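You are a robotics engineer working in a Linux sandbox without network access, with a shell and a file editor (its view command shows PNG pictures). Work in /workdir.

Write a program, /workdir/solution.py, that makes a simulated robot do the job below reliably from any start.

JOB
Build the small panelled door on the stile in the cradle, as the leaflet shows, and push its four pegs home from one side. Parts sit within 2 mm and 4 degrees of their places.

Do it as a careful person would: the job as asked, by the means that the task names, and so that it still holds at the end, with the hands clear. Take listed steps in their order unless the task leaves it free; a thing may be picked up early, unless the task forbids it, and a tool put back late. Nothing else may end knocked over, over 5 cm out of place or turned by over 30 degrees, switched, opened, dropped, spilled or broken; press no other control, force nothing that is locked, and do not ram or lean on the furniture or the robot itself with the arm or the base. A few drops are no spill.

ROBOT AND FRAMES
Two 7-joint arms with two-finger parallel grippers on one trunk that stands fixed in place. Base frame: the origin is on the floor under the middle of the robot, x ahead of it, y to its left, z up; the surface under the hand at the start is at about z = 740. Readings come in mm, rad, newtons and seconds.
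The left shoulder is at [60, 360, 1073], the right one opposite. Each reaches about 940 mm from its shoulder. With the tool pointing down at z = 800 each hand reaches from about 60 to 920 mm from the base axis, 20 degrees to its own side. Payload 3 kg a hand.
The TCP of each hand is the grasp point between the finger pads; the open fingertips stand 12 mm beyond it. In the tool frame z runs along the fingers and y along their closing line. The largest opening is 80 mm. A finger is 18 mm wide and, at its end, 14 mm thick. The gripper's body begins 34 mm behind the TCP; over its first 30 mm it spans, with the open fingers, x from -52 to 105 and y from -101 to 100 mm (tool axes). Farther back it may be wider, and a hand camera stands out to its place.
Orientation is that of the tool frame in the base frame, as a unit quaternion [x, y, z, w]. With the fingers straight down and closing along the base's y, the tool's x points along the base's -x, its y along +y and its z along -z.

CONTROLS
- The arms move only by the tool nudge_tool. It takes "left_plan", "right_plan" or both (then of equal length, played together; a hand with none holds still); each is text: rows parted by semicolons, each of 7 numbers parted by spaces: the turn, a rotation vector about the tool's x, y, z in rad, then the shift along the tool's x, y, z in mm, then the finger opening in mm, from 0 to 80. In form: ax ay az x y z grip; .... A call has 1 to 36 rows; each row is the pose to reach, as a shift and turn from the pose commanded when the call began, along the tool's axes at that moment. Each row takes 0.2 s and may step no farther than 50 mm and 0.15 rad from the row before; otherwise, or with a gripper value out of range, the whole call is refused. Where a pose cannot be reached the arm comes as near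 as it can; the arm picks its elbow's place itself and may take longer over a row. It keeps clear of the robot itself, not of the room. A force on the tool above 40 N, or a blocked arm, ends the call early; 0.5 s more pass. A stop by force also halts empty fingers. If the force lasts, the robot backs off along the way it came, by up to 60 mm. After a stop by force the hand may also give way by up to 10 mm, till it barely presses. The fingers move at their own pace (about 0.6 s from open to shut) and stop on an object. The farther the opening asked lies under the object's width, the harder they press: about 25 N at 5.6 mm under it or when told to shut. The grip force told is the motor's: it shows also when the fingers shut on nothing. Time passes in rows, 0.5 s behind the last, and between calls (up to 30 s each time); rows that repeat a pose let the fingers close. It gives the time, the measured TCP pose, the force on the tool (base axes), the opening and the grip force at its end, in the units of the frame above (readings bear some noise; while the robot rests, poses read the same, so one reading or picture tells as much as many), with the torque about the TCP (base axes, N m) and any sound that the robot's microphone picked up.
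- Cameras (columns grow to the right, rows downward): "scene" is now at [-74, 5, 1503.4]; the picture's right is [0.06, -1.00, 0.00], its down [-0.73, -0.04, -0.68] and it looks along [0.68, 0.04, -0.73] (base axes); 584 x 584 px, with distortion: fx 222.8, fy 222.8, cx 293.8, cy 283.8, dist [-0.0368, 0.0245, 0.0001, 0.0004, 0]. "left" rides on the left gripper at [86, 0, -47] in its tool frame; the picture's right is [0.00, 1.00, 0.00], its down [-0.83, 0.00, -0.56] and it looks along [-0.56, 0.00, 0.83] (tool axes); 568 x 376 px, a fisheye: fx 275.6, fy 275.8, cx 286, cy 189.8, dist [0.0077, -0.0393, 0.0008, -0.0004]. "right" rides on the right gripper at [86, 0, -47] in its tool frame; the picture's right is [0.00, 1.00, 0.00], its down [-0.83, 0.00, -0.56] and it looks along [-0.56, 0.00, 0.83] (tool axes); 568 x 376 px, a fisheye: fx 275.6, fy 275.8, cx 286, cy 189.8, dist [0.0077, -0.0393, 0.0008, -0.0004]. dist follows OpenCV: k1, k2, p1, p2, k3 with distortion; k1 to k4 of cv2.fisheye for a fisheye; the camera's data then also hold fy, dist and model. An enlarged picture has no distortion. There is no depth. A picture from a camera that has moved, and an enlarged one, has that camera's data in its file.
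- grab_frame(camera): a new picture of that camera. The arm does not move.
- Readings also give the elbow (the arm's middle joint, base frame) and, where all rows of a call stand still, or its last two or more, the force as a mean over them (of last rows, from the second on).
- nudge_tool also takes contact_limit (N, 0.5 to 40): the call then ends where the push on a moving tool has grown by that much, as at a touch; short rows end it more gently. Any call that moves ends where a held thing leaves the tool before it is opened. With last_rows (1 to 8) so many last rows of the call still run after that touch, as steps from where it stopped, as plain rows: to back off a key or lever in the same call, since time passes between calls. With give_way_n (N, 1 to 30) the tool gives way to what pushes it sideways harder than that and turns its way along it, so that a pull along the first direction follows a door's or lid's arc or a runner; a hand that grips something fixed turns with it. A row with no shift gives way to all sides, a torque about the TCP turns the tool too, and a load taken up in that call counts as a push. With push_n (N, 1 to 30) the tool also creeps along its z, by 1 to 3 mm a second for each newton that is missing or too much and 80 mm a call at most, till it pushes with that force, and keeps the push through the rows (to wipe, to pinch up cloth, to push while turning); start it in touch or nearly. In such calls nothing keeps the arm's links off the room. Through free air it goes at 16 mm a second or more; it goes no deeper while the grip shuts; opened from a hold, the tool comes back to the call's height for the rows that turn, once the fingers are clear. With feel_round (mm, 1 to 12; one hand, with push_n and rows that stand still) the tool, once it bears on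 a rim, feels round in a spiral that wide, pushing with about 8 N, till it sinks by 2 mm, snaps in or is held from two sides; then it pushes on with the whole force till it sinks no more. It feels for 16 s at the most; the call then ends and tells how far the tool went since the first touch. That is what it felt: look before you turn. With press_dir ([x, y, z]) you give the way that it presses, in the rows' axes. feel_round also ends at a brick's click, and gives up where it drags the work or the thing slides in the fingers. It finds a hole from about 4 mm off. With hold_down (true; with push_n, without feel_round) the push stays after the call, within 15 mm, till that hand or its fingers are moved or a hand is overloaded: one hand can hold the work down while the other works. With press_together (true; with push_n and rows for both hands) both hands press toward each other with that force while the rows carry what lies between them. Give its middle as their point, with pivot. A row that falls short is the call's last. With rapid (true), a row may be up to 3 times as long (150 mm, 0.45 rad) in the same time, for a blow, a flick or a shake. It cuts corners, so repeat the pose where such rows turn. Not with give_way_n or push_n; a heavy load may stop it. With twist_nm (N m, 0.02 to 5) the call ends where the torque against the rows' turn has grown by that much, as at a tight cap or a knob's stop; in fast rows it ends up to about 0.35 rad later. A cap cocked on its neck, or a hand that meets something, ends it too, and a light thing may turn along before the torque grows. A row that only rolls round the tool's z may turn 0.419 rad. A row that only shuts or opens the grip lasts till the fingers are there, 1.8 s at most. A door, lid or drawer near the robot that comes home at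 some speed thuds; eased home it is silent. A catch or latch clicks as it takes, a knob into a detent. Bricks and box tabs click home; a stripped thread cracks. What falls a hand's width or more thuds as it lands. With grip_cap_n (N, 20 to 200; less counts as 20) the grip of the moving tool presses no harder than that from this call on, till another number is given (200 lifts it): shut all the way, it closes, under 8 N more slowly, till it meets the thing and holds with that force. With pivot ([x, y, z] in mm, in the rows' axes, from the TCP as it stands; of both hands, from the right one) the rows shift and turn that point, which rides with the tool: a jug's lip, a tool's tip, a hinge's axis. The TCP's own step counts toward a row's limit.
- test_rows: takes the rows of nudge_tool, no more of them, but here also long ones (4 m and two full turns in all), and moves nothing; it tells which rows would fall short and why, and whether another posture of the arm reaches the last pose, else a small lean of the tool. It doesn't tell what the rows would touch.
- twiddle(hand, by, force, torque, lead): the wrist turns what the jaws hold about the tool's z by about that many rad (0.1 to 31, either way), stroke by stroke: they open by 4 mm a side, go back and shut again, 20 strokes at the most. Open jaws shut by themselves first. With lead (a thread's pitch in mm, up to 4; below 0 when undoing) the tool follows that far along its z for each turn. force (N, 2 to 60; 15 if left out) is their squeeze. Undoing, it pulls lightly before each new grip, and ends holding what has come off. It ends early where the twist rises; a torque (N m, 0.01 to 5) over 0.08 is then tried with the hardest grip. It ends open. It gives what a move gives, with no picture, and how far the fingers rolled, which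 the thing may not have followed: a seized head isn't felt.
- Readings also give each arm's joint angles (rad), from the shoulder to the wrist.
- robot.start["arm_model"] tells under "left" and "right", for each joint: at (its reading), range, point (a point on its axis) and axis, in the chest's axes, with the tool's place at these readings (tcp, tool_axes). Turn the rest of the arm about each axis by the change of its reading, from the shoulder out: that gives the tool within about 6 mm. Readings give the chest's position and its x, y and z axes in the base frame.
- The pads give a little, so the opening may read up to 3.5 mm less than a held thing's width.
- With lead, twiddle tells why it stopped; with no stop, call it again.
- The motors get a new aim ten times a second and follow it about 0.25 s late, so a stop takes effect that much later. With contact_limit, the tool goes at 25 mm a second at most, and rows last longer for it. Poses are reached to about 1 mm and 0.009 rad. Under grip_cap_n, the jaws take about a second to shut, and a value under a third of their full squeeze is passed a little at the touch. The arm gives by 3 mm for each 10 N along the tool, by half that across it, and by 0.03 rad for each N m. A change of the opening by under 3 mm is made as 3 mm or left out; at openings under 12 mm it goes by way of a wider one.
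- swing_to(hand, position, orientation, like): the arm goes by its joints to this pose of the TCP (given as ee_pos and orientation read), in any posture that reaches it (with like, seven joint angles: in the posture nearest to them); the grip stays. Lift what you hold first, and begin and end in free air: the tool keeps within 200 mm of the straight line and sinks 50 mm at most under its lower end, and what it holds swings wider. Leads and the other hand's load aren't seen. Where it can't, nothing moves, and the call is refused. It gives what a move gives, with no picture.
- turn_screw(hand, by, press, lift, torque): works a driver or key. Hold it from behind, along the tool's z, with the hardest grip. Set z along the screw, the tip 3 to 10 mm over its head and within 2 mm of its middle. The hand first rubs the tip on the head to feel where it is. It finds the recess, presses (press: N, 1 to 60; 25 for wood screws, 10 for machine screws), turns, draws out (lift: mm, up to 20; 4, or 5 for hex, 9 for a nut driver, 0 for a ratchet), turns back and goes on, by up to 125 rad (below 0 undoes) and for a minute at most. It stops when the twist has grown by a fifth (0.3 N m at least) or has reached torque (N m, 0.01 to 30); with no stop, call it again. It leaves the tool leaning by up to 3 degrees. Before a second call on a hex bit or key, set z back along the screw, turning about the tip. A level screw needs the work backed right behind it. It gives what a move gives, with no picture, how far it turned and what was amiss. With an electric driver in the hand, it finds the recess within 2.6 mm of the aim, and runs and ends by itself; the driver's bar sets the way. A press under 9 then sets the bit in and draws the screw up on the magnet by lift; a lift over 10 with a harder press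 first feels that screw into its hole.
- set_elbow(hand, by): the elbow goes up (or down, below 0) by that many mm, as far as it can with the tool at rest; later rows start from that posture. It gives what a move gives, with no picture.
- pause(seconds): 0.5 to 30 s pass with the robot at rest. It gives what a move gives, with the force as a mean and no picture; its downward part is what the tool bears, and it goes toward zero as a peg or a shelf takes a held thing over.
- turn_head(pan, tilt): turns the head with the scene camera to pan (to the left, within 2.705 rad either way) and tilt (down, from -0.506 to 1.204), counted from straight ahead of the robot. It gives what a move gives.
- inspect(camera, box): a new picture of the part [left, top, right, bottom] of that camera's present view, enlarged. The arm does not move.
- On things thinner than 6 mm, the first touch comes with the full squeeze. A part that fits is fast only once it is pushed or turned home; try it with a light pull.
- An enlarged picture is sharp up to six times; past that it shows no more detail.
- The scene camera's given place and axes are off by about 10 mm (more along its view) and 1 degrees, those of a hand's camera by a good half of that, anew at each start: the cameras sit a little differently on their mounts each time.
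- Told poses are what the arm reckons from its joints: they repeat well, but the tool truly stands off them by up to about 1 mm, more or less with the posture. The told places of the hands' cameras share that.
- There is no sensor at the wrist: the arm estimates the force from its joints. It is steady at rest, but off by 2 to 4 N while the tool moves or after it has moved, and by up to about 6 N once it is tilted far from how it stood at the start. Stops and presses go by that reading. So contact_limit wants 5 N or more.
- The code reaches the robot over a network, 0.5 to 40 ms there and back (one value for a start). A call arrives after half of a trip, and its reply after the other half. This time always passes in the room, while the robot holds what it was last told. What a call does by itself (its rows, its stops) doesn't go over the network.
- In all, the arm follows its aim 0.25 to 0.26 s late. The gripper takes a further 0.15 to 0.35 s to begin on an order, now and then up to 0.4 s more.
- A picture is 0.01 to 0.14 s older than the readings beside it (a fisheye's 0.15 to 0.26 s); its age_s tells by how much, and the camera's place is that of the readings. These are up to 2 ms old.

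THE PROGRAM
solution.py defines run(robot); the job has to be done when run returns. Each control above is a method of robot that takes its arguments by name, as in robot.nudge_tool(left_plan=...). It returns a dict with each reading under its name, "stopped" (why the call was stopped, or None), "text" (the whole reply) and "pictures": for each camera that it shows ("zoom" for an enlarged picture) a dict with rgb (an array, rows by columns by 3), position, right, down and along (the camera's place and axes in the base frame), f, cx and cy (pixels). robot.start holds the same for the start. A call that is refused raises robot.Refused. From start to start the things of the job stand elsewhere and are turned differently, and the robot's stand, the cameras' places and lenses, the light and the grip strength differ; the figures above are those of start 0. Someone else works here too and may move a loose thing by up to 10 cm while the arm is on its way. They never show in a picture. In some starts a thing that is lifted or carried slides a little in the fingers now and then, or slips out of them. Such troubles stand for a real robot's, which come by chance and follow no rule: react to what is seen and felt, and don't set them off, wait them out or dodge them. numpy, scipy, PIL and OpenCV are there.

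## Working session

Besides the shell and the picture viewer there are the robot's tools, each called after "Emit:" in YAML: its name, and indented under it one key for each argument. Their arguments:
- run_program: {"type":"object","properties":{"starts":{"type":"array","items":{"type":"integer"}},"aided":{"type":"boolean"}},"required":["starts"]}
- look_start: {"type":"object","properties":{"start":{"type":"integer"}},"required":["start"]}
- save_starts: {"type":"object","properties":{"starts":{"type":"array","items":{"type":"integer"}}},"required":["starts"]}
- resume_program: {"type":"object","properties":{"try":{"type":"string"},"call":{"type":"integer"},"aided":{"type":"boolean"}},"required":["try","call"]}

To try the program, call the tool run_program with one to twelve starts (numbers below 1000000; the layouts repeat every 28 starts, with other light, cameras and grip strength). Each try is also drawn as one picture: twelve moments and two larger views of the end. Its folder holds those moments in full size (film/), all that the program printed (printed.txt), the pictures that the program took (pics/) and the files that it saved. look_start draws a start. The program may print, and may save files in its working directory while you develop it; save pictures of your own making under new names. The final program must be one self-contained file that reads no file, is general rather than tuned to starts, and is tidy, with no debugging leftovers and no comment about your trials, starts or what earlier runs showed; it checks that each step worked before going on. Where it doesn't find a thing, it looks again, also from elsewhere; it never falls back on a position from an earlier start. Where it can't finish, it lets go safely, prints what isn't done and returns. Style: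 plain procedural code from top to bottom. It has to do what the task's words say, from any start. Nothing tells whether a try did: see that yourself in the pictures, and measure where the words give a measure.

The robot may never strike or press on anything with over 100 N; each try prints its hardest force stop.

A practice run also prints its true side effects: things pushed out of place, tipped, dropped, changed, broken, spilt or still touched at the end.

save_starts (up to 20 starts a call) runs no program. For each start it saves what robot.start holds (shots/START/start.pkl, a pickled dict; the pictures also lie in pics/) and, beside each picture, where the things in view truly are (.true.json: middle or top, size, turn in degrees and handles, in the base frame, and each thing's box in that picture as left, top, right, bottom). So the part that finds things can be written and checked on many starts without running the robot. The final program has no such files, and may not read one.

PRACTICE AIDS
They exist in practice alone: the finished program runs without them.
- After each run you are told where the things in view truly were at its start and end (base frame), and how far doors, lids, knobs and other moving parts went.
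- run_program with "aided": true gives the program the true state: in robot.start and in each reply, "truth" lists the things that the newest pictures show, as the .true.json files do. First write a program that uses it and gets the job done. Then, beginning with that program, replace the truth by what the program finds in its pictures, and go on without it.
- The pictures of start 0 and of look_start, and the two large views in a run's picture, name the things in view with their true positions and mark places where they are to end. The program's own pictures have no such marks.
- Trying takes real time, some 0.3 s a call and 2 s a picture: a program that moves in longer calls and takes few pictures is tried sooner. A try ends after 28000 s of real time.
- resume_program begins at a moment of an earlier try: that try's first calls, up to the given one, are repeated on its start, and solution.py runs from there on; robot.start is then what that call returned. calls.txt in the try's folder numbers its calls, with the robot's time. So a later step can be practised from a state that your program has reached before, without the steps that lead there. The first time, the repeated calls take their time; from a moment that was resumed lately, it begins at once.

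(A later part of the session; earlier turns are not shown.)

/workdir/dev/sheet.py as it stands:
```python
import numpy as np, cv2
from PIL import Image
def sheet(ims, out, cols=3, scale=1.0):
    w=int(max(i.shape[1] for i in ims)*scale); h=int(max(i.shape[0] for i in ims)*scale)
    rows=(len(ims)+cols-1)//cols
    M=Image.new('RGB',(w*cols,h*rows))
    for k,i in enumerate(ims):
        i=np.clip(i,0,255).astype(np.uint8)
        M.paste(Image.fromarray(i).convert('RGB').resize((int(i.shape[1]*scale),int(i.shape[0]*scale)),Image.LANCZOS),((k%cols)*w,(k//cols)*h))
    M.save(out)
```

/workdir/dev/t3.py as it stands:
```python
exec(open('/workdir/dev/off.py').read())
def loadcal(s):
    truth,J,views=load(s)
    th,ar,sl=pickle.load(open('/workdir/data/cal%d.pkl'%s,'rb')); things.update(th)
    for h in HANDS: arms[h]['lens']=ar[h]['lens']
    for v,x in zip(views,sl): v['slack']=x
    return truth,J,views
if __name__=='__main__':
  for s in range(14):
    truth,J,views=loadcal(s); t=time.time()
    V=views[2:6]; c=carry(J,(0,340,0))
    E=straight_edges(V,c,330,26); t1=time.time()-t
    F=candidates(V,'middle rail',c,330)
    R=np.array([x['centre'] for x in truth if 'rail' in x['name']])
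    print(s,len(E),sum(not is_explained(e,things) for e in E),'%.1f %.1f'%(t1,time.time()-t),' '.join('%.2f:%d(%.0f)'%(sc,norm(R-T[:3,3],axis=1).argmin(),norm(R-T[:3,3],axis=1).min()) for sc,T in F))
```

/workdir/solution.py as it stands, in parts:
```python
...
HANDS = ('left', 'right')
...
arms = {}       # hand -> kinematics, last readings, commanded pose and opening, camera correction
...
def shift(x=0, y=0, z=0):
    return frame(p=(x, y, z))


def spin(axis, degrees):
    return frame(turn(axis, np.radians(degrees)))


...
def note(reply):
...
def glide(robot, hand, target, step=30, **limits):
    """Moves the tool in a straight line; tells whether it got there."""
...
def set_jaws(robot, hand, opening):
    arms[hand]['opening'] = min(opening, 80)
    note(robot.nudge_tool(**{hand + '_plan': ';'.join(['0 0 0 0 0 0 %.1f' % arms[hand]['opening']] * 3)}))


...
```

```bash
cd /workdir; cat dev/debug.py dev/draw.py dev/off.py dev/t7.py; ls runs/009_start6; cat runs/009_start6/printed.txt | tail -120
```

```text
import time, os, pickle, traceback
from PIL import Image
np.set_printoptions(precision=2,suppress=True,linewidth=170)
_t0=time.time(); _n=[0]; _calls=[0]; _truth={}; _rt=[0]
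def say(*a): print('[%4.0f %3d]'%(time.time()-_t0,_calls[0]),*a,flush=True)
def pv(T): return untwist(T)*[1,1,1,57.3,57.3,57.3]
def save_sheet(ims,tag):
    _n[0]+=1; M=np.concatenate(ims,1); Image.fromarray(M).save('v%03d_%s.jpg'%(_n[0],tag.replace(' ','_')),quality=85); return _n[0]
def wrap(fn,after=None,before=None):
    f=globals()[fn]
    def g(*a,**k):
        b=before(*a,**k) if before else None
        r=f(*a,**k)
        if after: after(r,b,*a,**k)
        return r
    globals()[fn]=g
def _refit(r,b,views,name,*a,**k):
    ims=[overlay(v,i) for v in views for i in range(min(2,len(v['pictures'])))] if SHEETS else None
    n=save_sheet(ims,name) if SHEETS else 0
    say(' refit v%d'%n,name,'score %.2f'%r,'n',[len(support([v],name)) for v in views],'moved',pv(inv(b)@pose_of(name)),'at',pose_of(name)[:3,3],'slack',np.array([norm(v['slack'][:3]) for v in views]))
SHEETS=True
wrap('refit',_refit,lambda views,name,*a,**k: pose_of(name))
wrap('take',None,lambda robot,name,plan: say('take',name,things[name]['kind'],plan['hand'],'w',plan['width'],'skew',plan['skew'],'tcp in part',plan['tool'][:3,3],'z',(pose_of(name)@plan['tool'])[:3,2],'from',things[name].get('hand')))
wrap('set_jaws',lambda r,b,robot,hand,o: o==0 and say(' gap',hand,arms[hand]['gap'],'F',arms[hand]['force']))
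wrap('push',lambda r,b,robot,hand,way,d,f: say(' push',hand,'asked %.1f went %.1f'%(d,(arms[hand]['pose'][:3,3]-b)@way),'limit',f,r,'F',arms[hand]['force']),lambda robot,hand,*a: arms[hand]['pose'][:3,3])
wrap('insert',None,lambda robot,name,goal: say('insert',name,goal.get('joint'),things[name]['hand'],'short',goal['short'],'z',arms[things[name]['hand']]['pose'][:3,2]))
wrap('put_aside',None,lambda robot,name: say('put aside',name))
wrap('weigh_rails',lambda *a: say(' votes',{n:(t['kind'][:3],np.round(t['votes']-t['votes'].max()).tolist()) for n,t in things.items() if 'rail' in n and not t.get('joint')}))
wrap('pick_out',lambda r,b,views,name,*a: say(' pick_out',name,'%.2f'%r,pose_of(name)[:3,3] if name in things else ''))
wrap('calibrate',lambda r,b,views: say('calibrated',r,pv(pose_of('jig')),[pv(arms[h]['lens']) for h in HANDS],np.array([support([v],'jig').mean() for v in views])))
wrap('after_move',lambda r,b,hand,reply,aim: (not r) and say('   short',hand,reply['stopped'],pv(inv(aim)@arms[hand]['pose']),'F',arms[hand]['force'],reply.get('sound','')))
class Spy:
    def __init__(s,r): s.r=r; s.start=r.start; s.Refused=r.Refused
    def __getattr__(s,k):
        f=getattr(s.r,k)
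        def g(**kw):
            t=time.time(); rep=f(**kw); _calls[0]+=1; _rt[0]+=time.time()-t
            for l in rep.get('text','').split('\n'):
                if any(w in l.lower() for w in ('sound','heard','thud','click','left the','slip')): say('   TEXT',l[:200])
            return rep
        return g
_run=run
def run(robot):
    try: _run(Spy(robot))
    except Exception: traceback.print_exc(); print(traceback.format_exc())
    say('end; robot time',round(_rt[0]))
    if 'stile' in things:
        for n,t in things.items():
            if t.get('joint'): say(n,t['joint'],min((pv(inv(pose_of('stile')@JOINTS[t['joint']][1]@S)@t['pose']) for S in SYMMETRIES[t['kind']]),key=lambda v:norm(v[3:])))
def overlay(view,k=0,names=None,scale=1,gain=None):
    pic=view['pictures'][k]; im=(pic['tone']/2)**2-10
    im=np.clip(im*(gain or 200/np.percentile(im,95)),0,255).astype(np.uint8)
    im=cv2.resize(im,None,fx=scale,fy=scale,interpolation=cv2.INTER_CUBIC)
    for name in names or things:
        m=edge_matches(view,name,1)
        if not m: continue
        Q=carry(inv(camera_of(view))@pose_in(view,name),shape_of(name)['points'][m['index']]); uv,on=pixels(pic,Q)
        a=agreement(m,np.zeros(len(Q)),.25).max(1)
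        for x,w in zip(uv[on],a[on]): cv2.circle(im,tuple(int(round(c)) for c in ((x+.5)*scale-.5)*8),7,(0,255,255) if w>.35 else (255,0,255),-1,cv2.LINE_AA,3)
    return im
import sys,glob,pickle,time
sys.path.insert(0,'/workdir/dev')
from sheet import sheet
for _f in sorted(glob.glob('/workdir/src/*.py')): exec(compile(open(_f).read(),_f,'exec'))
exec(open('/workdir/dev/draw.py').read())
np.set_printoptions(precision=2,suppress=True,linewidth=170)
def load(s):
    truth,J,log=pickle.load(open('/workdir/data/%d.pkl'%s,'rb'))
    things.clear(); views=[]
    for l in log:
        arms.clear(); arms.update({h:dict(a) for h,a in l['arms'].items()})
        views.append(make_view(l['hand'],l['pics']))
    return truth,J,views
__name__='x'
exec(open('/workdir/dev/t3.py').read())
def loadall(s):
    truth,J,views=load(s)
    th,ar,sl=pickle.load(open('/workdir/data/all%d.pkl'%s,'rb')); things.update(th)
    for h in HANDS:
        arms[h]['joints']=resting_posture(h); arms[h]['pose']=forward(h,arms[h]['joints'])[0]
    return truth,J,views
def G(T,way,depth): return dict(pose=pose_of('stile')@T,way=way,depth=depth,cost=0)
def hold(name,plan,q):
    h=plan['hand']; things[name].update(hand=h,grip=inv(plan['tool']),width=plan['width'])
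def desc(T): return 'p%s z%s'%(np.round(T[:3,3]),np.round(T[:3,2],1))
def sim(name,goals):
    t=time.time(); goals=ways_in(name,goals); p=plan_pick(name,goals)
    if not p: print('  ',name,'NO PICK'); things.pop(name); return
    out='pick %s w%d sk%d %s'%(p['hand'],p['width'],p['skew'],desc(pose_of(name)@p['tool'])); hold(name,p,None)
    for k in range(4):
        th=things[name]; tool=inv(th['grip'])
        c,goal,q=plan_placing(name,th['hand'],tool,goals,placing_costs(name,th['hand'],dict(tool=tool[None],width=np.array([th['width']])),goals)[:,0])
        if goal: break
        p=plan_hand_over(name,goals)
        if not p: out+=' NO HANDOVER'; break
        out+=' -> %s w%d'%(p['hand'],p['width']); hold(name,p,None)
    if goal:
        out+=' place %.1f %s'%(c,desc(goal['pose']@tool)); things[name].update(hand=None,pose=goal['pose'])
    else: things.pop(name); out+=' FAIL'
    print('  ',name,out,'%.1fs'%(time.time()-t),flush=True); return goal
print({k:len(v['cost']) for k,v in GRIPS.items()})
for s in map(int,sys.argv[1:]):
    truth,J,views=loadall(s); print(s,J[1,3])
    rails=['r0','r1','r2']; mid=[r for r in rails if things[r]['kind']=='middle rail'][0]; ends=[r for r in rails if r!=mid]
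    ends.sort(key=lambda r:-pose_of(r)[2,3])
    saved={r:things[r] for r in ends if pose_of(r)[2,3]>pose_of(mid)[2,3]+10 and norm(pose_of(r)[:3,3]-pose_of(mid)[:3,3])<110}
    for r in saved: things.pop(r)
    sim(mid,[G(shift(z=72),-Z,29)]); things.update(saved)
    gs=[G(shift(0,126.1,72)@spin(Z,180),-Z,29),G(shift(0,-126.1,72),-Z,29)]
    for r in ends:
        g=sim(r,gs)
        if g: gs=[x for x in gs if norm(x['pose'][:3,3]-g['pose'][:3,3])>5]
    sim('near panel',[G(shift(0,63,71.4),-Z,140)]); sim('far panel',[G(shift(0,-63,71.4),-Z,140)])
    sim('top stile',[G(shift(z=144)@UPSIDE_DOWN,-Z,29)])
    for k,(y,z) in enumerate(((126.1,5.1),(-126.1,5.1),(126.1,139),(-126.1,139))): sim('peg %d'%(k+1),[G(shift(-11,y,z),X,21)])
calls.txt
film
film.png
pics
printed.txt
solution.py
v001_rail_2.jpg
v002_rail_2.jpg
v003_rail_2.jpg
v004_rail_2.jpg
v005_rail_2.jpg
v006_rail_2.jpg
v007_rail_2.jpg
v008_rail_2.jpg
v009_rail_1.jpg
v010_rail_1.jpg
v011_rail_1.jpg
v012_rail_1.jpg
v013_rail_1.jpg
v014_rail_3.jpg
v015_rail_3.jpg
v016_rail_3.jpg
v017_rail_3.jpg
v018_rail_3.jpg
v019_rail_3.jpg
v020_rail_3.jpg
v021_near_panel.jpg
v022_near_panel.jpg
v023_near_panel.jpg
v024_near_panel.jpg
v025_near_panel.jpg
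v026_near_panel.jpg
v027_far_panel.jpg
v028_far_panel.jpg
v029_far_panel.jpg
[  63  70] calibrated True [ 790.56 -119.85  740.4     0.03   -0.03    0.01] [array([ 7.18,  0.47, -4.91,  0.31,  0.82, -0.77]), array([-0.52, -1.78, -7.74,  0.13, -0.14, -0.32])] [0.78 0.78 0.69 0.75 0.7  0.68 0.71 0.81]
[  73  70]  pick_out rail 1 0.71 [873.34 109.97 763.94]
[  74  70]  pick_out rail 2 0.69 [717.29 155.23 796.02]
[  75  70]  pick_out rail 3 0.69 [805.27 291.02 763.75]
[  75  70]  votes {'rail 1': ('end', [-66.0, 0.0, -89.0]), 'rail 2': ('mid', [0.0, -42.0, -68.0]), 'rail 3': ('end', [-42.0, 0.0, -73.0])}
[  75  70] take rail 2 middle rail left w 40.0 skew 0 tcp in part [-4.6  0.  21.5] z [ 0.5   0.05 -0.87] from None
[  89  76]  refit v1 rail 2 score 0.88 n [259] moved [ 0.32 -0.07 -0.36  0.    0.01 -0.2 ] at [717.87 155.53 795.52] slack [0.68]
[  94  79]  gap left 40.2 F [-0.4 -0.5  0.3]
[ 100  83]  refit v2 rail 2 score 0.76 n [150] moved [-0.09 -0.1  -0.45  0.39  0.13 -0.74] at [717.82 155.28 855.71] slack [0.46]
[ 100  83]  votes {'rail 1': ('end', [-66.0, 0.0, -89.0]), 'rail 2': ('mid', [0.0, -41.0, -65.0]), 'rail 3': ('end', [-42.0, 0.0, -73.0])}
[ 106  85]    TEXT heard: thud
[ 106  85]    TEXT stopped (left hand): the held thing left the tool; the commanded pose is now the measured one
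[ 106  85]    short left stopped (left hand): the held thing left the tool; the commanded pose is now the measured one [ -85.73   83.23 -120.19   -4.65  -12.42  -38.13] F [-0.5 -1.5  1.4] 
the left arm stopped on its way: stopped (left hand): the held thing left the tool; the commanded pose is now the measured one
[ 109  88]  refit v3 rail 2 score 0.32 n [130] moved [-0.57 -0.4   2.46 -1.89 -1.35  1.53] at [ 640.12 -217.41  923.39] slack [0.77]
[ 109  88]  votes {'rail 1': ('end', [-66.0, 0.0, -89.0]), 'rail 2': ('mid', [0.0, -43.0, -65.0]), 'rail 3': ('end', [-42.0, 0.0, -73.0])}
the rail 2 slipped out of the jaws
[ 148 123]  pick_out rail 2 0.49 [ 718.32 -273.28  768.87]
[ 148 123]  votes {'rail 1': ('end', [-66.0, 0.0, -89.0]), 'rail 3': ('end', [-42.0, 0.0, -73.0]), 'rail 2': ('mid', [0.0, -107.0, -15.0])}
[ 148 123] take rail 2 middle rail right w 22.0 skew 0 tcp in part [  0.   -12.9  -20.78] z [ 0.13  0.23 -0.96] from None
[ 159 129]  refit v4 rail 2 score 0.85 n [465] moved [-0.34 -0.53  1.89 -0.25  0.24  0.55] at [ 718.33 -271.69  772.69] slack [0.27]
[ 164 132]  gap right 21.9 F [-1.4  0.1  1.8]
[ 172 136]  refit v5 rail 2 score 0.79 n [226] moved [ 0.12  1.13  0.69 -0.1   0.05 -0.06] at [ 719.06 -271.75  832.02] slack [0.22]
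[ 172 136]  votes {'rail 1': ('end', [-66.0, 0.0, -89.0]), 'rail 3': ('end', [-42.0, 0.0, -73.0]), 'rail 2': ('mid', [0.0, -122.0, -15.0])}
[ 179 138] insert rail 2 middle rail right short 0 z [ 0.    0.97 -0.26]
[ 196 149]  refit v6 rail 2 score 0.82 n [227, 509] moved [ 0.15  0.    0.39  0.27 -0.06 -0.25] at [ 790.75 -120.03  932.1 ] slack [0.9  0.55]
[ 206 158]  refit v7 rail 2 score 0.80 n [226, 502] moved [-0.01 -0.08  0.2  -0.03 -0.02 -0.06] at [ 789.99 -119.74  902.02] slack [0.99 0.54]
[ 217 160]  push right asked 35.6 went 33.6 limit 8 True F [-0.9  2.1  7. ]
[ 226 170]  refit v8 rail 2 score 0.81 n [445, 448] moved [-0.16  0.3  -0.09 -0.16  0.02  0.01] at [ 790.65 -119.6   868.49] slack [0.92 0.42]
[ 229 172] take rail 1 end rail left w 40.0 skew 0 tcp in part [8.6 0.  1.5] z [ 0.5   0.02 -0.87] from None
[ 233 178]  refit v9 rail 1 score 0.89 n [264] moved [ 0.22  0.02  0.04 -0.01  0.01  0.2 ] at [873.59 110.18 763.96] slack [0.66]
[ 238 181]  gap left 39.9 F [ 0.5 -1.3  1.5]
[ 246 185]  refit v10 rail 1 score 0.85 n [169] moved [-0.17  0.13 -0.56  0.02 -0.2  -0.52] at [873.18 109.94 823.74] slack [0.69]
[ 246 185]  votes {'rail 1': ('end', [-69.0, 0.0, -89.0]), 'rail 3': ('end', [-42.0, 0.0, -73.0])}
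[ 254 188] insert rail 1 left end rail left short 0 z [ 0.87  0.01 -0.5 ]
[ 268 199]  refit v11 rail 1 score 0.73 n [164, 356] moved [-0.67 -0.26  1.19  0.02  0.21  0.19] at [791.04   6.72 933.67] slack [0.73 0.34]
[ 278 208]  refit v12 rail 1 score 0.76 n [168, 288] moved [-0.24 -0.24 -0.59  0.03  0.13 -0.09] at [790.49   5.81 901.99] slack [0.73 0.37]
[ 289 210]  push left asked 36.1 went 34.2 limit 8 True F [-2.   0.2  4.7]
[ 297 220]  refit v13 rail 1 score 0.74 n [195, 347] moved [-0.1   0.11  0.08 -0.06  0.01 -0.29] at [790.58   6.09 868.54] slack [1.13 0.29]
[ 299 222] take rail 3 end rail left w 40.0 skew 0 tcp in part [-1.  0. 40.] z [ 0. -0. -1.] from None
[ 305 230]  refit v14 rail 3 score 0.77 n [239] moved [-0.17 -0.19  0.01  0.03 -0.12  0.77] at [805.68 291.31 763.92] slack [0.55]
[ 310 233]  gap left 39.9 F [-0.1  0.6  2. ]
[ 316 237]  refit v15 rail 3 score 0.87 n [171] moved [ 0.81 -0.54 -0.09 -0.05  0.03 -0.57] at [805.92 291.42 823.12] slack [0.56]
[ 316 237]  votes {'rail 3': ('end', [-43.0, 0.0, -73.0])}
[ 324 241] take rail 3 end rail right w 40.0 skew 0 tcp in part [ 4.12  0.   -2.12] z [ 0.25  0.96 -0.13] from left
[ 333 248]  refit v16 rail 3 score 0.79 n [195] moved [ 0.29 -0.11 -0.4   0.3   0.22  0.35] at [600.44 -36.35 930.54] slack [0.42]
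[ 338 251]  gap right 39.9 F [-3.2  2.2  2.8]
[ 348 259]  refit v17 rail 3 score 0.83 n [139] moved [-0.28 -0.08 -0.19 -0.25 -0.37  0.05] at [600.43 -36.41 930.06] slack [0.35]
[ 348 259]  votes {'rail 3': ('end', [-51.0, 0.0, -83.0])}
[ 356 264] insert rail 3 right end rail right short 0 z [ 0.7  -0.01 -0.71]
[ 367 275]  refit v18 rail 3 score 0.77 n [139, 359] moved [-0.46 -0.42 -0.54  0.38  0.3   0.03] at [ 790.95 -246.13  932.48] slack [0.7  0.46]
[ 375 284]  refit v19 rail 3 score 0.77 n [139, 298] moved [-0.02  0.04  0.1   0.02 -0.01  0.08] at [ 790.79 -246.43  902.53] slack [0.8  0.39]
[ 384 286]  push right asked 36.2 went 34.2 limit 8 True F [-2.1 -5.2  7. ]
[ 391 296]  refit v20 rail 3 score 0.75 n [158, 386] moved [ 0.14  0.51 -0.1  -0.09  0.04 -0.46] at [ 790.38 -245.49  868.45] slack [0.84 0.51]
[ 393 298] take near panel panel right w 14.0 skew 0 tcp in part [  0. -22.  32.] z [ 0.  0. -1.] from None
[ 398 306]  refit v21 near panel score 0.71 n [363] moved [-0.03 -0.72  0.9   0.11 -0.11 -0.07] at [ 820.55 -410.6   812.69] slack [0.22]
[ 402 309]  gap right 13.8 F [-1.4 -0.5  2.4]
[ 408 313]  refit v22 near panel score 0.81 n [275] moved [-0.36  0.44 -1.05 -0.5   0.27 -0.15] at [ 820.62 -410.03  871.8 ] slack [0.34]
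[ 411 315] insert near panel right panel right short 0 z [ 0.01  0.   -1.  ]
[ 422 326]  refit v23 near panel score 0.63 n [262, 478] moved [ 0.45 -0.03  1.09  0.16 -0.07 -0.31] at [ 790.93 -182.34 1042.33] slack [0.47 0.46]
[ 429 335]  refit v24 near panel score 0.66 n [267, 479] moved [-0.21 -0.29 -0.21 -0.08 -0.12  0.11] at [ 790.88 -183.92 1013.74] slack [0.23 0.64]
[ 436 344]  refit v25 near panel score 0.66 n [265, 479] moved [ 0.3   0.17 -0.22  0.02  0.11 -0.07] at [ 789.86 -183.07 1013.2 ] slack [0.41 0.73]
[ 468 348]    short right stopped in row 33 (right hand): the force on the tool changed by as much as was asked; the commanded pose now lies on the row's line, as far along as the tool got [-0.02  0.03 -3.94  0.18  0.24  0.04] F [-2.2 -1.5  2.2] 
[ 468 348]  push right asked 147.4 went 144.3 limit 8 False F [-2.2 -1.5  2.2]
[ 470 349]    short right None [-0.52 -0.45 -6.52 -0.08  0.24  0.08] F [-4.7 -1.6 12. ] 
[ 470 349]  push right asked 6.6 went 0.1 limit 22 False F [-4.7 -1.6 12. ]
[ 473 351]    short right None [ 0.5   0.39  6.7   0.   -0.49  0.  ] F [-0.7 -0.3  0.4] 
[ 478 359]  refit v26 near panel score 0.61 n [161, 330] moved [ 0.7  -0.63  0.46 -0.29 -0.71  0.08] at [ 791.21 -183.53  868.23] slack [0.55 0.75]
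[ 480 361] take far panel panel right w 14.0 skew -12 tcp in part [ 0.    8.78 31.9 ] z [ 0.   -0.26 -0.97] from None
[ 484 368]  refit v27 far panel score 0.74 n [402] moved [ 0.18 -0.57 -0.16 -0.04  0.1  -0.  ] at [ 895.75 -410.43  811.67] slack [0.69]
[ 488 371]  gap right 16.5 F [-1.1 -2.1  1.6]
[ 496 375]  refit v28 far panel score 0.29 n [161] moved [-1.98  0.37  1.11  0.11  5.62  2.51] at [ 899.14 -410.11  871.85] slack [1.63]
[ 500 378] take far panel panel left w 14.0 skew 0 tcp in part [  0.  -8. -32.] z [ 0.01 -1.   -0.04] from right
[ 508 385]  refit v29 far panel score 0.39 n [424] moved [-0.99  0.61 -0.91 -4.29  2.09 -4.07] at [599.15 -35.15 930.18] slack [0.81]
the far panel has moved
[ 516 391] end; robot time 469
[ 516 391] near panel right panel [ 0.7  -0.63  0.46 -0.29 -0.71  0.08]
[ 516 391] rail 1 left end rail [-0.1   0.11  0.08 -0.06  0.01 -0.29]
[ 516 391] rail 3 right end rail [ 0.14  0.51 -0.1  -0.09  0.04 -0.46]
[ 516 391] rail 2 middle rail [-0.16  0.3  -0.09 -0.16  0.02  0.01]
```

View /workdir/start0/pics/000_scene.png

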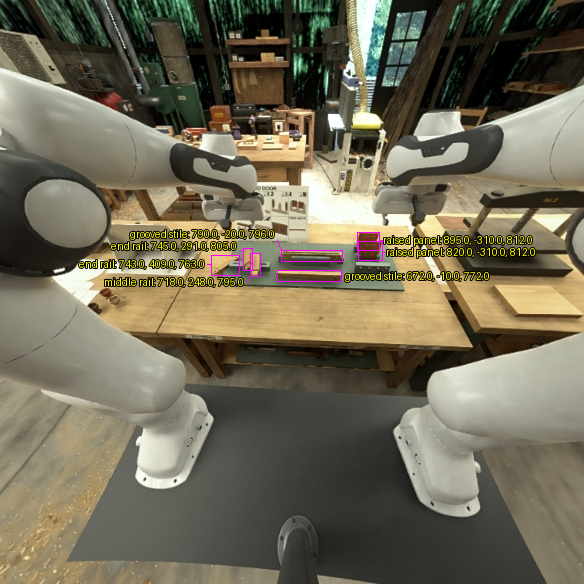

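View /workdir/runs/009_start6/film.png

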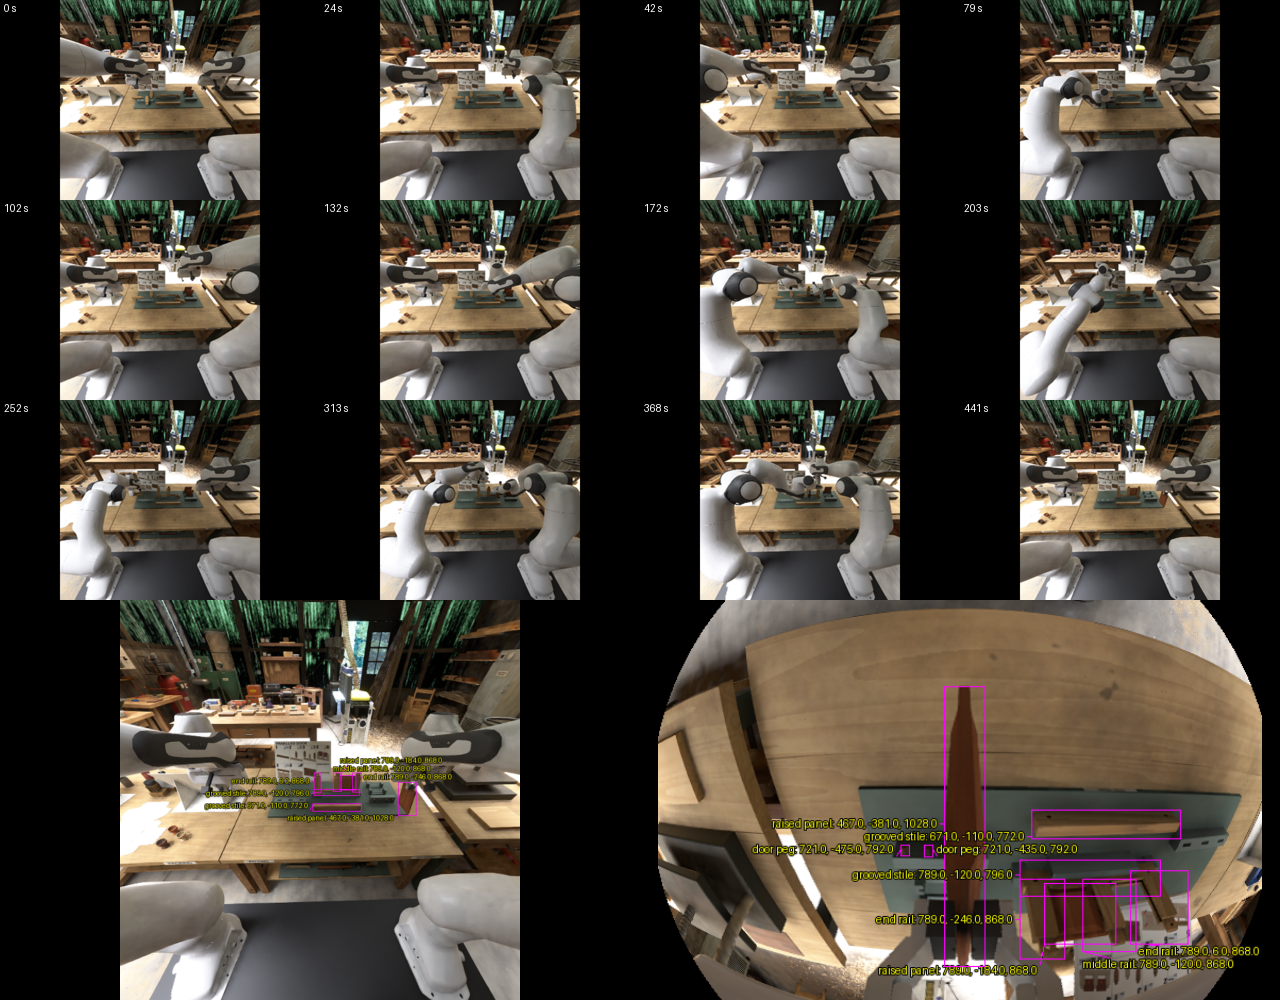

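```bash
cd /workdir; sed -n 76,92p runs/009_start6/calls.txt | cut -c1-400; sed -n 340,352p runs/009_start6/calls.txt | cut -c1-300; ls runs/009_start6/film; tail -3 runs/009_start6/calls.txt | cut -c1-200
```

```text
76 75.0 s inspect
77 76.1 s nudge_tool
78 79.0 s nudge_tool
79 81.0 s nudge_tool
80 84.8 s nudge_tool
81 85.8 s pause
82 85.8 s inspect
83 85.8 s inspect
84 89.9 s swing_to
85 91.1 s swing_to
86 92.2 s pause
87 92.2 s inspect
88 92.2 s inspect
89 94.5 s swing_to
90 96.2 s swing_to
91 98.5 s swing_to
92 100.0 s swing_to
340 358.4 s inspect
341 359.5 s pause
342 359.5 s inspect
343 359.5 s inspect
344 359.6 s inspect
345 360.9 s nudge_tool
346 368.0 s nudge_tool
347 375.2 s nudge_tool
348 383.5 s nudge_tool
349 385.1 s nudge_tool
350 387.2 s nudge_tool
351 388.9 s nudge_tool
352 389.9 s pause
00_0s.png
01_24s.png
02_42s.png
03_79s.png
04_102s.png
05_132s.png
06_172s.png
07_203s.png
08_252s.png
09_313s.png
10_368s.png
11_441s.png
389 438.3 s swing_to
390 439.9 s swing_to
391 441.5 s swing_to
```

```bash
cd /workdir; cat > /tmp/exp.py <<'EOF'

def run(robot):
    s=robot.start; print(s.keys()); print(s['text'])
    for h in HANDS: arms[h]=dict(opening=0 if h=='right' else 80)
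    note(s)
    for a in arms.values(): a['aim']=a['pose']
    a=arms['right']
    for dz in (20,20,20):
        glide(robot,'right',shift(z=dz)@a['aim'],4); print('lift',a['pose'][:3,3],a['gap'],a['force'])
    for k in range(8):
        r=robot.pause(seconds=2); note(r); print('pause',a['gap'],r['right_gripper_force'])
    print(r['text'])
    r=robot.nudge_tool(right_plan='0 0 0 0 0 0 0;0 0 0 0 0 0 0'); print(r['text']); print(r.keys())
    glide(robot,'right',shift(-100,0,60)@a['aim'],20); print('moved',a['gap'])
    glide(robot,'right',a['aim']@spin(X,40),20); print('tilt',a['gap'])
    glide(robot,'right',a['aim']@spin(X,-40),20); print('tilt',a['gap'])
EOF
cat src/*.py /tmp/exp.py > solution.py
```

```text
(no output)
```

Emit:
resume_program:
  try: "009_start6"
  call: 371

```text
start 6: the program ran to its end; ended at 442 s after 15 calls; force stops 0; side effects: panel door panel1 is still touched; picture: runs/010_start6/film.png
truly, at the start (base frame, mm): end rail middle [805.0, 291.0, 763.0], turned -180.0 degrees; end rail middle [873.0, 110.0, 763.0], turned 92.0 degrees; middle rail middle [717.0, 155.0, 795.0], turned 96.0 degrees; raised panel middle [820.0, -410.0, 812.0], turned -90.0 degrees; raised panel middle [895.0, -410.0, 812.0], turned -90.0 degrees; grooved stile middle [672.0, -110.0, 772.0], turned -90.0 degrees; door peg middle [723.0, -355.0, 792.0], turned -90.0 degrees; door peg middle [723.0, -395.0, 792.0], turned -90.0 degrees; door peg middle [723.0, -435.0, 792.0], turned -90.0 degrees; door peg middle [723.0, -475.0, 792.0], turned -90.0 degrees; grooved stile middle [790.0, -120.0, 796.0], turned -90.0 degrees
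truly, at the end (base frame, mm): end rail middle [789.0, -246.0, 868.0], turned 90.0 degrees; end rail middle [789.0, 6.0, 868.0], turned -90.0 degrees; middle rail middle [789.0, -120.0, 868.0], turned 90.0 degrees; raised panel middle [789.0, -184.0, 868.0], turned -90.0 degrees; raised panel middle [815.0, -411.0, 897.0], turned -85.0 degrees; grooved stile middle [671.0, -110.0, 772.0], turned -90.0 degrees; door peg middle [721.0, -355.0, 792.0], turned -93.0 degrees; door peg middle [721.0, -395.0, 792.0], turned -93.0 degrees; door peg middle [721.0, -435.0, 792.0], turned -93.0 degrees; door peg middle [721.0, -475.0, 792.0], turned -93.0 degrees; grooved stile middle [789.0, -120.0, 796.0], turned -90.0 degrees; door jig board middle [789.0, -121.0, 772.0], turned -90.0 degrees
 -3.3 -0.9]
lift [ 893.3 -401.9  882.6] 5.4 [-3.7 -2.4 -1.4]
lift [ 892.7 -401.9  902.8] 5.1 [-4.  -2.5 -1.5]
pause 5.1 34.1
pause 5.1 34.0
pause 5.1 34.3
pause 5.1 34.2
pause 5.1 33.3
pause 5.1 33.8
pause 5.1 33.9
pause 5.1 34.2
time_s: 434.9
left_ee_pos: [470.3, 379.3, 1090.4]
left_orientation: [0.0, 1.0, 0.0, 0.002]
left_contact_force: [0.4, 0.6, 0.3]
left_mean force: [0.3, 0.6, 0.41]
left_ft_torque: [-0.2, 0.1, 0.04]
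left_finger_gap: 80.1
left_gripper_force: 0.0
left_joint angles: [0.019, -0.435, -0.061, 2.468, -0.03, 1.107, -0.023]
left_elbow: [2.0, 366.1, 1394.1]
right_ee_pos: [892.7, -401.7, 902.9]
right_orientation: [0.689, 0.706, -0.021, 0.163]
right_contact_force: [-3.9, -2.2, -0.7]
right_mean force: [-3.86, -2.21, -0.72]
right_ft_torque: [0.13, -0.37, 0.05]
right_finger_gap: 5.1
right_gripper_force: 34.2
right_joint angles: [0.119, 1.094, -0.248, 0.869, -0.051, 0.99, 1.597]
right_elbow: [378.0, -342.1, 1147.2]
chest position: [0.1, 0.2, 1073.0]
chest axes: [[1.0, 0.0, 0.0], [0.0, 1.0, 0.0], [0.0, 0.0, 1.0]]
head pan, tilt: [-0.009, 0.719]
time_s: 435.8
left_ee_pos: [470.3, 379.3, 1090.4]
left_orientation: [0.0, 1.0, 0.0, 0.001]
left_contact_force: [0.3, 0.6, 0.4]
left_mean force: [0.3, 0.59, 0.42]
left_ft_torque: [-0.21, 0.1, 0.03]
left_finger_gap: 80.1
left_gripper_force: 0.1
left_joint angles: [0.019, -0.435, -0.061, 2.468, -0.03, 1.107, -0.023]
left_elbow: [2.0, 366.1, 1394.1]
right_ee_pos: [892.7, -401.7, 902.9]
right_orientation: [0.689, 0.706, -0.021, 0.163]
right_contact_force: [-3.9, -2.3, -0.7]
right_mean force: [-3.88, -2.25, -0.68]
right_ft_torque: [0.15, -0.37, 0.05]
right_finger_gap: 5.1
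right_gripper_force: 34.2
right_joint angles: [0.119, 1.094, -0.248, 0.869, -0.051, 0.99, 1.597]
right_elbow: [378.0, -342.1, 1147.2]
right joints allow a turn about the tool's z of: [0.524, -5.411]
chest position: [0.1, 0.2, 1073.0]
chest axes: [[1.0, 0.0, 0.0], [0.0, 1.0, 0.0], [0.0, 0.0, 1.0]]
head pan, tilt: [-0.009, 0.719]
dict_keys(['stopped', 'text', 'time_s', 'left_ee_pos', 'left_orientation', 'left_contact_force', 'left_mean force', 'left_ft_torque', 'left_finger_gap', 'left_gripper_force', 'left_joint angles', 'left_elbow', 'right_ee_pos', 'right_orientation', 'right_contact_force', 'right_mean force', 'right_ft_torque', 'right_finger_gap', 'right_gripper_force', 'right_joint angles', 'right_elbow', "right joints allow a turn about the tool's z of", 'chest position', 'chest axes', 'head pan, tilt', 'pictures'])
moved 4.8
tilt 4.8
tilt 4.8
```

```bash
cd /workdir; grep -n "lift\|right_finger_gap\|right_ee_pos\|right_gripper\|right_contact" runs/010_start6/printed.txt | head -12; ls runs/010_start6/pics runs/010_start6/film| head -30; ls runs/009_start6/pics | tail -22
```

```text
1:dict_keys(['stopped', 'text', 'time_s', 'left_ee_pos', 'left_orientation', 'left_contact_force', 'left_mean force', 'left_ft_torque', 'left_finger_gap', 'left_gripper_force', 'left_joint angles', 'left_elbow', 'right_ee_pos', 'right_orientation', 'right_contact_force', 'right_mean force', 'right_ft_torque', 'right_finger_gap', 'right_gripper_force', 'right_joint angles', 'right_elbow', "right joints allow a turn about the tool's z of", 'chest position', 'chest axes', 'head pan, tilt', 'pictures', 'arm_model'])
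12:right_ee_pos: [893.9, -401.5, 843.6]
14:right_contact_force: [-1.1, -2.1, 1.6]
17:right_finger_gap: 16.5
18:right_gripper_force: 33.7
25:lift [ 891.5 -403.1  863.8] 16.2 [-8.4 -3.3 -0.9]
26:lift [ 893.3 -401.9  882.6] 5.4 [-3.7 -2.4 -1.4]
27:lift [ 892.7 -401.9  902.8] 5.1 [-4.  -2.5 -1.5]
46:right_ee_pos: [892.7, -401.7, 902.9]
48:right_contact_force: [-3.9, -2.2, -0.7]
51:right_finger_gap: 5.1
52:right_gripper_force: 34.2
runs/010_start6/film:
00_0s.png
01_24s.png
02_42s.png
03_79s.png
04_102s.png
05_132s.png
06_172s.png
07_203s.png
08_252s.png
09_313s.png
10_368s.png
11_442s.png
391_zoom.json
391_zoom.png
392_zoom.json
392_zoom.png
394_zoom.json
394_zoom.png
395_zoom.json
395_zoom.png
396_zoom.json
396_zoom.png
404_zoom.json
404_zoom.png
405_zoom.json
405_zoom.png
412_zoom.json
412_zoom.png
413_zoom.json
413_zoom.png
422_zoom.json
422_zoom.png
423_zoom.json
423_zoom.pngls: cannot access 'runs/010_start6/pics': No such file or directory
```

View /workdir/runs/009_start6/v028_far_panel.jpg

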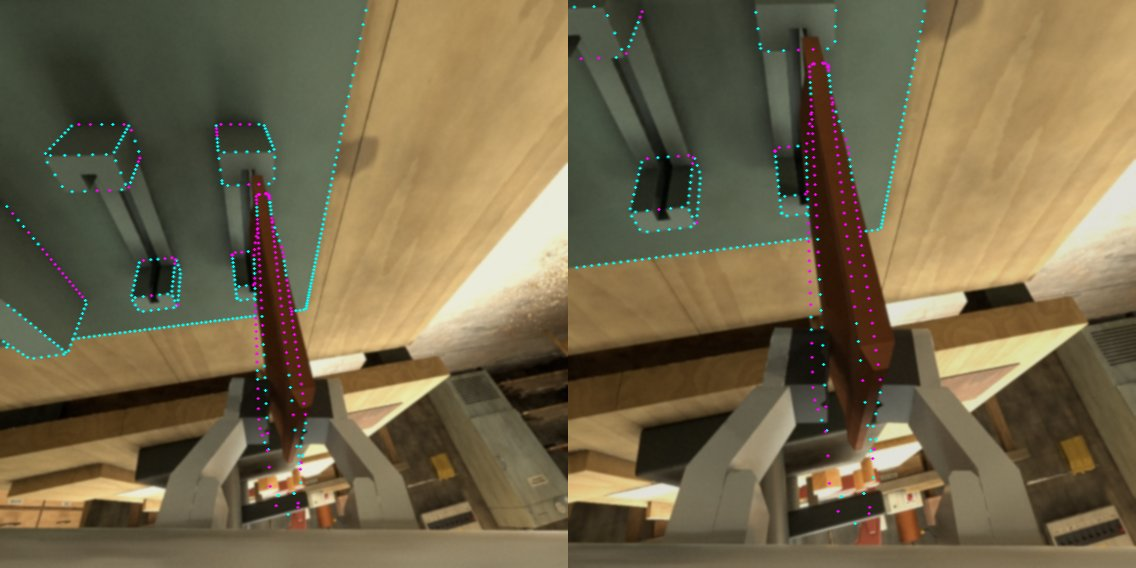

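```bash
cd /workdir; cat > /tmp/exp.py <<'EOF'

def run(robot):
    np.set_printoptions(precision=2,suppress=True)
    s=robot.start
    for h in HANDS: arms[h]=dict(opening=0 if h=='right' else 80)
    note(s)
    for a in arms.values(): a['aim']=a['pose']
    a=arms['right']; A=a['aim']
    for k in range(1,16):
        r=robot.nudge_tool(right_plan='0 0 0 %f %f %f 0'%tuple(A[:3,:3].T@[0,0,4.])); note(r)
        print('lift',4*k,a['pose'][:3,3],a['gap'],a['force'],r['right_ft_torque'],r['stopped'])
        if k in (4,7,9,12): robot.inspect(camera='right',box=[186,80,386,280])
EOF
cat src/*.py /tmp/exp.py > solution.py
```

```text
(no output)
```

Emit:
resume_program:
  try: "009_start6"
  call: 371

```text
start 6: the program ran to its end; ended at 422 s after 19 calls; force stops 0; side effects: panel door panel1 is still touched; picture: runs/011_start6/film.png
truly, at the start (base frame, mm): end rail middle [805.0, 291.0, 763.0], turned -180.0 degrees; end rail middle [873.0, 110.0, 763.0], turned 92.0 degrees; middle rail middle [717.0, 155.0, 795.0], turned 96.0 degrees; raised panel middle [820.0, -410.0, 812.0], turned -90.0 degrees; raised panel middle [895.0, -410.0, 812.0], turned -90.0 degrees; grooved stile middle [672.0, -110.0, 772.0], turned -90.0 degrees; door peg middle [723.0, -355.0, 792.0], turned -90.0 degrees; door peg middle [723.0, -395.0, 792.0], turned -90.0 degrees; door peg middle [723.0, -435.0, 792.0], turned -90.0 degrees; door peg middle [723.0, -475.0, 792.0], turned -90.0 degrees; grooved stile middle [790.0, -120.0, 796.0], turned -90.0 degrees
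truly, at the end (base frame, mm): end rail middle [788.0, -246.0, 868.0], turned 90.0 degrees; end rail middle [788.0, 6.0, 868.0], turned -90.0 degrees; middle rail middle [788.0, -120.0, 868.0], turned 89.0 degrees; raised panel middle [788.0, -184.0, 868.0], turned -90.0 degrees; raised panel middle [902.0, -411.0, 863.0], turned -87.0 degrees; grooved stile middle [670.0, -110.0, 772.0], turned -90.0 degrees; door peg middle [720.0, -355.0, 792.0], turned -90.0 degrees; door peg middle [720.0, -395.0, 792.0], turned -90.0 degrees; door peg middle [719.0, -435.0, 792.0], turned -90.0 degrees; door peg middle [719.0, -475.0, 792.0], turned -90.0 degrees; grooved stile middle [788.0, -120.0, 796.0], turned -90.0 degrees; door jig board middle [788.0, -121.0, 772.0], turned -90.0 degrees
lift 4 [ 893.9 -401.5  843.6] 16.5 [ 5.  -2.3 -2.7] [0.31, 0.21, -0.04] None
lift 8 [ 892.6 -401.9  843.5] 16.5 [ 5.1 -3.8 -9.3] [0.45, 0.28, 0.03] None
lift 12 [ 891.2 -402.5  843.7] 16.5 [  3.8  -3.6 -11.9] [0.43, 0.42, -0.14] None
lift 16 [ 891.2 -402.8  860.3] 16.5 [-10.9  -4.1   2.7] [0.24, 0.41, -0.41] None
lift 20 [ 891.  -403.   860.5] 16.5 [-9.3 -3.6 -4. ] [0.31, 0.18, -0.22] None
lift 24 [ 890.9 -402.3  864.8] 16.2 [-6.9 -1.6 -3. ] [0.1, 0.34, -0.16] None
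lift 28 [ 890.7 -402.3  870.9] 15.9 [-7.2 -3.2 -1.1] [0.38, 0.38, -0.19] None
lift 32 [ 890.6 -402.5  873.8] 15.6 [-7.2 -3.5 -2.8] [0.42, 0.31, -0.34] None
lift 36 [ 890.7 -402.3  877.9] 15.6 [-7.6 -2.4 -2.4] [0.26, 0.42, -0.29] None
lift 40 [ 890.8 -402.3  881.5] 15.6 [-7.4 -1.9 -3.1] [0.22, 0.26, -0.29] None
lift 44 [ 891.4 -402.4  885.3] 15.6 [-6.6 -3.9 -2. ] [0.45, 0.39, -0.13] None
lift 48 [ 893.1 -401.5  890.1] 13.5 [-0.5 -1.7  0.2] [0.21, -0.04, 0.25] None
lift 52 [ 893.5 -400.9  895.4] 13.5 [-1.1 -3.7 -2. ] [0.29, -0.17, 0.23] None
lift 56 [ 893.4 -401.1  898.5] 13.5 [-1.7 -2.  -1. ] [0.29, -0.2, 0.22] None
lift 60 [ 893.1 -401.2  902.2] 13.5 [-2.1 -0.8  0.6] [0.14, -0.27, 0.2] None
```

```bash
cd /workdir; cat > /tmp/exp.py <<'EOF'

def run(robot):
    np.set_printoptions(precision=1,suppress=True)
    s=robot.start
    for h in HANDS: arms[h]=dict(opening=0 if h=='right' else 80)
    note(s)
    for a in arms.values(): a['aim']=a['pose']
    a=arms['right']; A=a['aim']
    def step(T,**k):
        glide(robot,'right',T,4,**k); a['aim']=T
        return '%s g%.1f F%s'%(a['pose'][:3,3]-A[:3,3],a['gap'],a['force'])
    for bias,cap,top in ((3,200,24),(3,20,24),(5,200,24),(3,20,60)):
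        set_jaws(robot,'right',26); print('variant',bias,cap,step(shift(z=-3)@A,grip_cap_n=cap))
        set_jaws(robot,'right',0); print('  bias',step(shift(bias,0,-3)@A))
        for z in range(8,top+1,8): print('  ',z,step(shift(bias,0,z-3)@A))
        if top<30: print('  back',step(shift(bias,0,-3)@A))
    print(step(shift(bias,0,70)@A,grip_cap_n=200))
EOF
cat src/*.py /tmp/exp.py > solution.py
```

```text
(no output)
```

Emit:
resume_program:
  try: "009_start6"
  call: 371

```text
start 6: the program ran to its end; ended at 457 s after 36 calls; force stops 0; side effects: panel door panel1 is still touched; picture: runs/012_start6/film.png
truly, at the start (base frame, mm): end rail middle [805.0, 291.0, 763.0], turned -180.0 degrees; end rail middle [873.0, 110.0, 763.0], turned 92.0 degrees; middle rail middle [717.0, 155.0, 795.0], turned 96.0 degrees; raised panel middle [820.0, -410.0, 812.0], turned -90.0 degrees; raised panel middle [895.0, -410.0, 812.0], turned -90.0 degrees; grooved stile middle [672.0, -110.0, 772.0], turned -90.0 degrees; door peg middle [723.0, -355.0, 792.0], turned -90.0 degrees; door peg middle [723.0, -395.0, 792.0], turned -90.0 degrees; door peg middle [723.0, -435.0, 792.0], turned -90.0 degrees; door peg middle [723.0, -475.0, 792.0], turned -90.0 degrees; grooved stile middle [790.0, -120.0, 796.0], turned -90.0 degrees
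truly, at the end (base frame, mm): end rail middle [791.0, -246.0, 868.0], turned 90.0 degrees; end rail middle [790.0, 6.0, 868.0], turned -90.0 degrees; middle rail middle [790.0, -120.0, 868.0], turned 90.0 degrees; raised panel middle [791.0, -184.0, 868.0], turned -90.0 degrees; raised panel middle [905.0, -414.0, 876.0], turned -86.0 degrees; grooved stile middle [672.0, -111.0, 772.0], turned -90.0 degrees; door peg middle [723.0, -355.0, 792.0], turned -93.0 degrees; door peg middle [723.0, -395.0, 792.0], turned -93.0 degrees; door peg middle [723.0, -435.0, 792.0], turned -92.0 degrees; door peg middle [723.0, -475.0, 792.0], turned -92.0 degrees; grooved stile middle [790.0, -120.0, 796.0], turned -90.0 degrees; door jig board middle [790.0, -121.0, 772.0], turned -90.0 degrees
variant 3 200 [ 0.2 -0.4 -3.5] g26.4 F[-1.9 -3.2  1.2]
  bias [ 0.1 -0.1 -3.2] g16.5 F[-10.9  -2.4   1.9]
   8 [-0.6 -0.6 -1.3] g16.5 F[-7.5 -2.4 -2.8]
   16 [-0.1 -1.6  2.9] g16.2 F[ -1.2  -4.6 -14.8]
   24 [ 1.3  0.6 19.1] g15.6 F[ -2.1  -2.  -17.8]
  back [ 1.2 -1.8  4.8] g16.5 F[-8.3 -5.4 -1.1]
variant 3 20 [ 0.  -0.3 -3.3] g26.4 F[-2.8 -0.8  0.8]
  bias [-0.5 -0.4 -3.4] g17.1 F[-12.3  -1.4   3.3]
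   8 [-0.2 -0.6  0.4] g17.1 F[-8.4 -1.7 -3.3]
   16 [ 0.4 -0.5  8.2] g17.4 F[-10.5  -1.9  -3.7]
   24 [ 0.3 -0.7 18.3] g17.4 F[-7.8 -1.6 -2.7]
  back [1.1 0.9 7. ] g17.7 F[-21.1  -1.4  20.4]
variant 5 200 [ 0.6  0.  -3.1] g26.1 F[-2.4 -3.5  1.3]
  bias [ 0.3  0.1 -3.4] g16.5 F[-20.7  -1.7   9.9]
   8 [ 1.4 -0.1  0.6] g16.8 F[-9.2 -2.6 -2.3]
   16 [ 1.6 -0.4  8.1] g16.5 F[-9.7 -4.3 -5.5]
   24 [ 1.3 -0.6 16.3] g16.5 F[-7.8 -2.1 -3.7]
  back [ 2.6  0.6 -0.5] g16.8 F[-13.   -0.4   6.8]
variant 3 20 [ 1.4  0.  -3.3] g26.1 F[-1.7 -0.8  1.3]
  bias [ 0.9  0.2 -3.3] g16.8 F[-7.6 -1.2  1.2]
   8 [ 1.4 -0.7  1.7] g17.1 F[-5.4 -3.6 -2.9]
   16 [ 1.6 -0.6 10.3] g17.1 F[-5.5 -1.4 -3.4]
   24 [ 1.1 -1.2 17.8] g16.8 F[-6.1 -3.4 -2.8]
   32 [ 0.8 -1.  27.2] g16.5 F[-5.1 -2.8 -2.5]
   40 [ 0.9 -0.7 34.5] g16.5 F[-4.7 -2.4 -0.4]
   48 [ 1.8 -0.5 44.4] g16.2 F[-3.4 -2.5 -0.7]
   56 [ 3.  -0.6 52.2] g13.8 F[-0.9 -3.5 -1.5]
[ 2.9 -0.2 69.9] g13.5 F[-2.3 -2.4 -1.1]
```

```bash
cd /workdir; cat runs/012_start6/printed.txt
```

```text
variant 3 200 [ 0.2 -0.4 -3.5] g26.4 F[-1.9 -3.2  1.2]
  bias [ 0.1 -0.1 -3.2] g16.5 F[-10.9  -2.4   1.9]
   8 [-0.6 -0.6 -1.3] g16.5 F[-7.5 -2.4 -2.8]
   16 [-0.1 -1.6  2.9] g16.2 F[ -1.2  -4.6 -14.8]
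   24 [ 1.3  0.6 19.1] g15.6 F[ -2.1  -2.  -17.8]
  back [ 1.2 -1.8  4.8] g16.5 F[-8.3 -5.4 -1.1]
variant 3 20 [ 0.  -0.3 -3.3] g26.4 F[-2.8 -0.8  0.8]
  bias [-0.5 -0.4 -3.4] g17.1 F[-12.3  -1.4   3.3]
   8 [-0.2 -0.6  0.4] g17.1 F[-8.4 -1.7 -3.3]
   16 [ 0.4 -0.5  8.2] g17.4 F[-10.5  -1.9  -3.7]
   24 [ 0.3 -0.7 18.3] g17.4 F[-7.8 -1.6 -2.7]
  back [1.1 0.9 7. ] g17.7 F[-21.1  -1.4  20.4]
variant 5 200 [ 0.6  0.  -3.1] g26.1 F[-2.4 -3.5  1.3]
  bias [ 0.3  0.1 -3.4] g16.5 F[-20.7  -1.7   9.9]
   8 [ 1.4 -0.1  0.6] g16.8 F[-9.2 -2.6 -2.3]
   16 [ 1.6 -0.4  8.1] g16.5 F[-9.7 -4.3 -5.5]
   24 [ 1.3 -0.6 16.3] g16.5 F[-7.8 -2.1 -3.7]
  back [ 2.6  0.6 -0.5] g16.8 F[-13.   -0.4   6.8]
variant 3 20 [ 1.4  0.  -3.3] g26.1 F[-1.7 -0.8  1.3]
  bias [ 0.9  0.2 -3.3] g16.8 F[-7.6 -1.2  1.2]
   8 [ 1.4 -0.7  1.7] g17.1 F[-5.4 -3.6 -2.9]
   16 [ 1.6 -0.6 10.3] g17.1 F[-5.5 -1.4 -3.4]
   24 [ 1.1 -1.2 17.8] g16.8 F[-6.1 -3.4 -2.8]
   32 [ 0.8 -1.  27.2] g16.5 F[-5.1 -2.8 -2.5]
   40 [ 0.9 -0.7 34.5] g16.5 F[-4.7 -2.4 -0.4]
   48 [ 1.8 -0.5 44.4] g16.2 F[-3.4 -2.5 -0.7]
   56 [ 3.  -0.6 52.2] g13.8 F[-0.9 -3.5 -1.5]
[ 2.9 -0.2 69.9] g13.5 F[-2.3 -2.4 -1.1]
```

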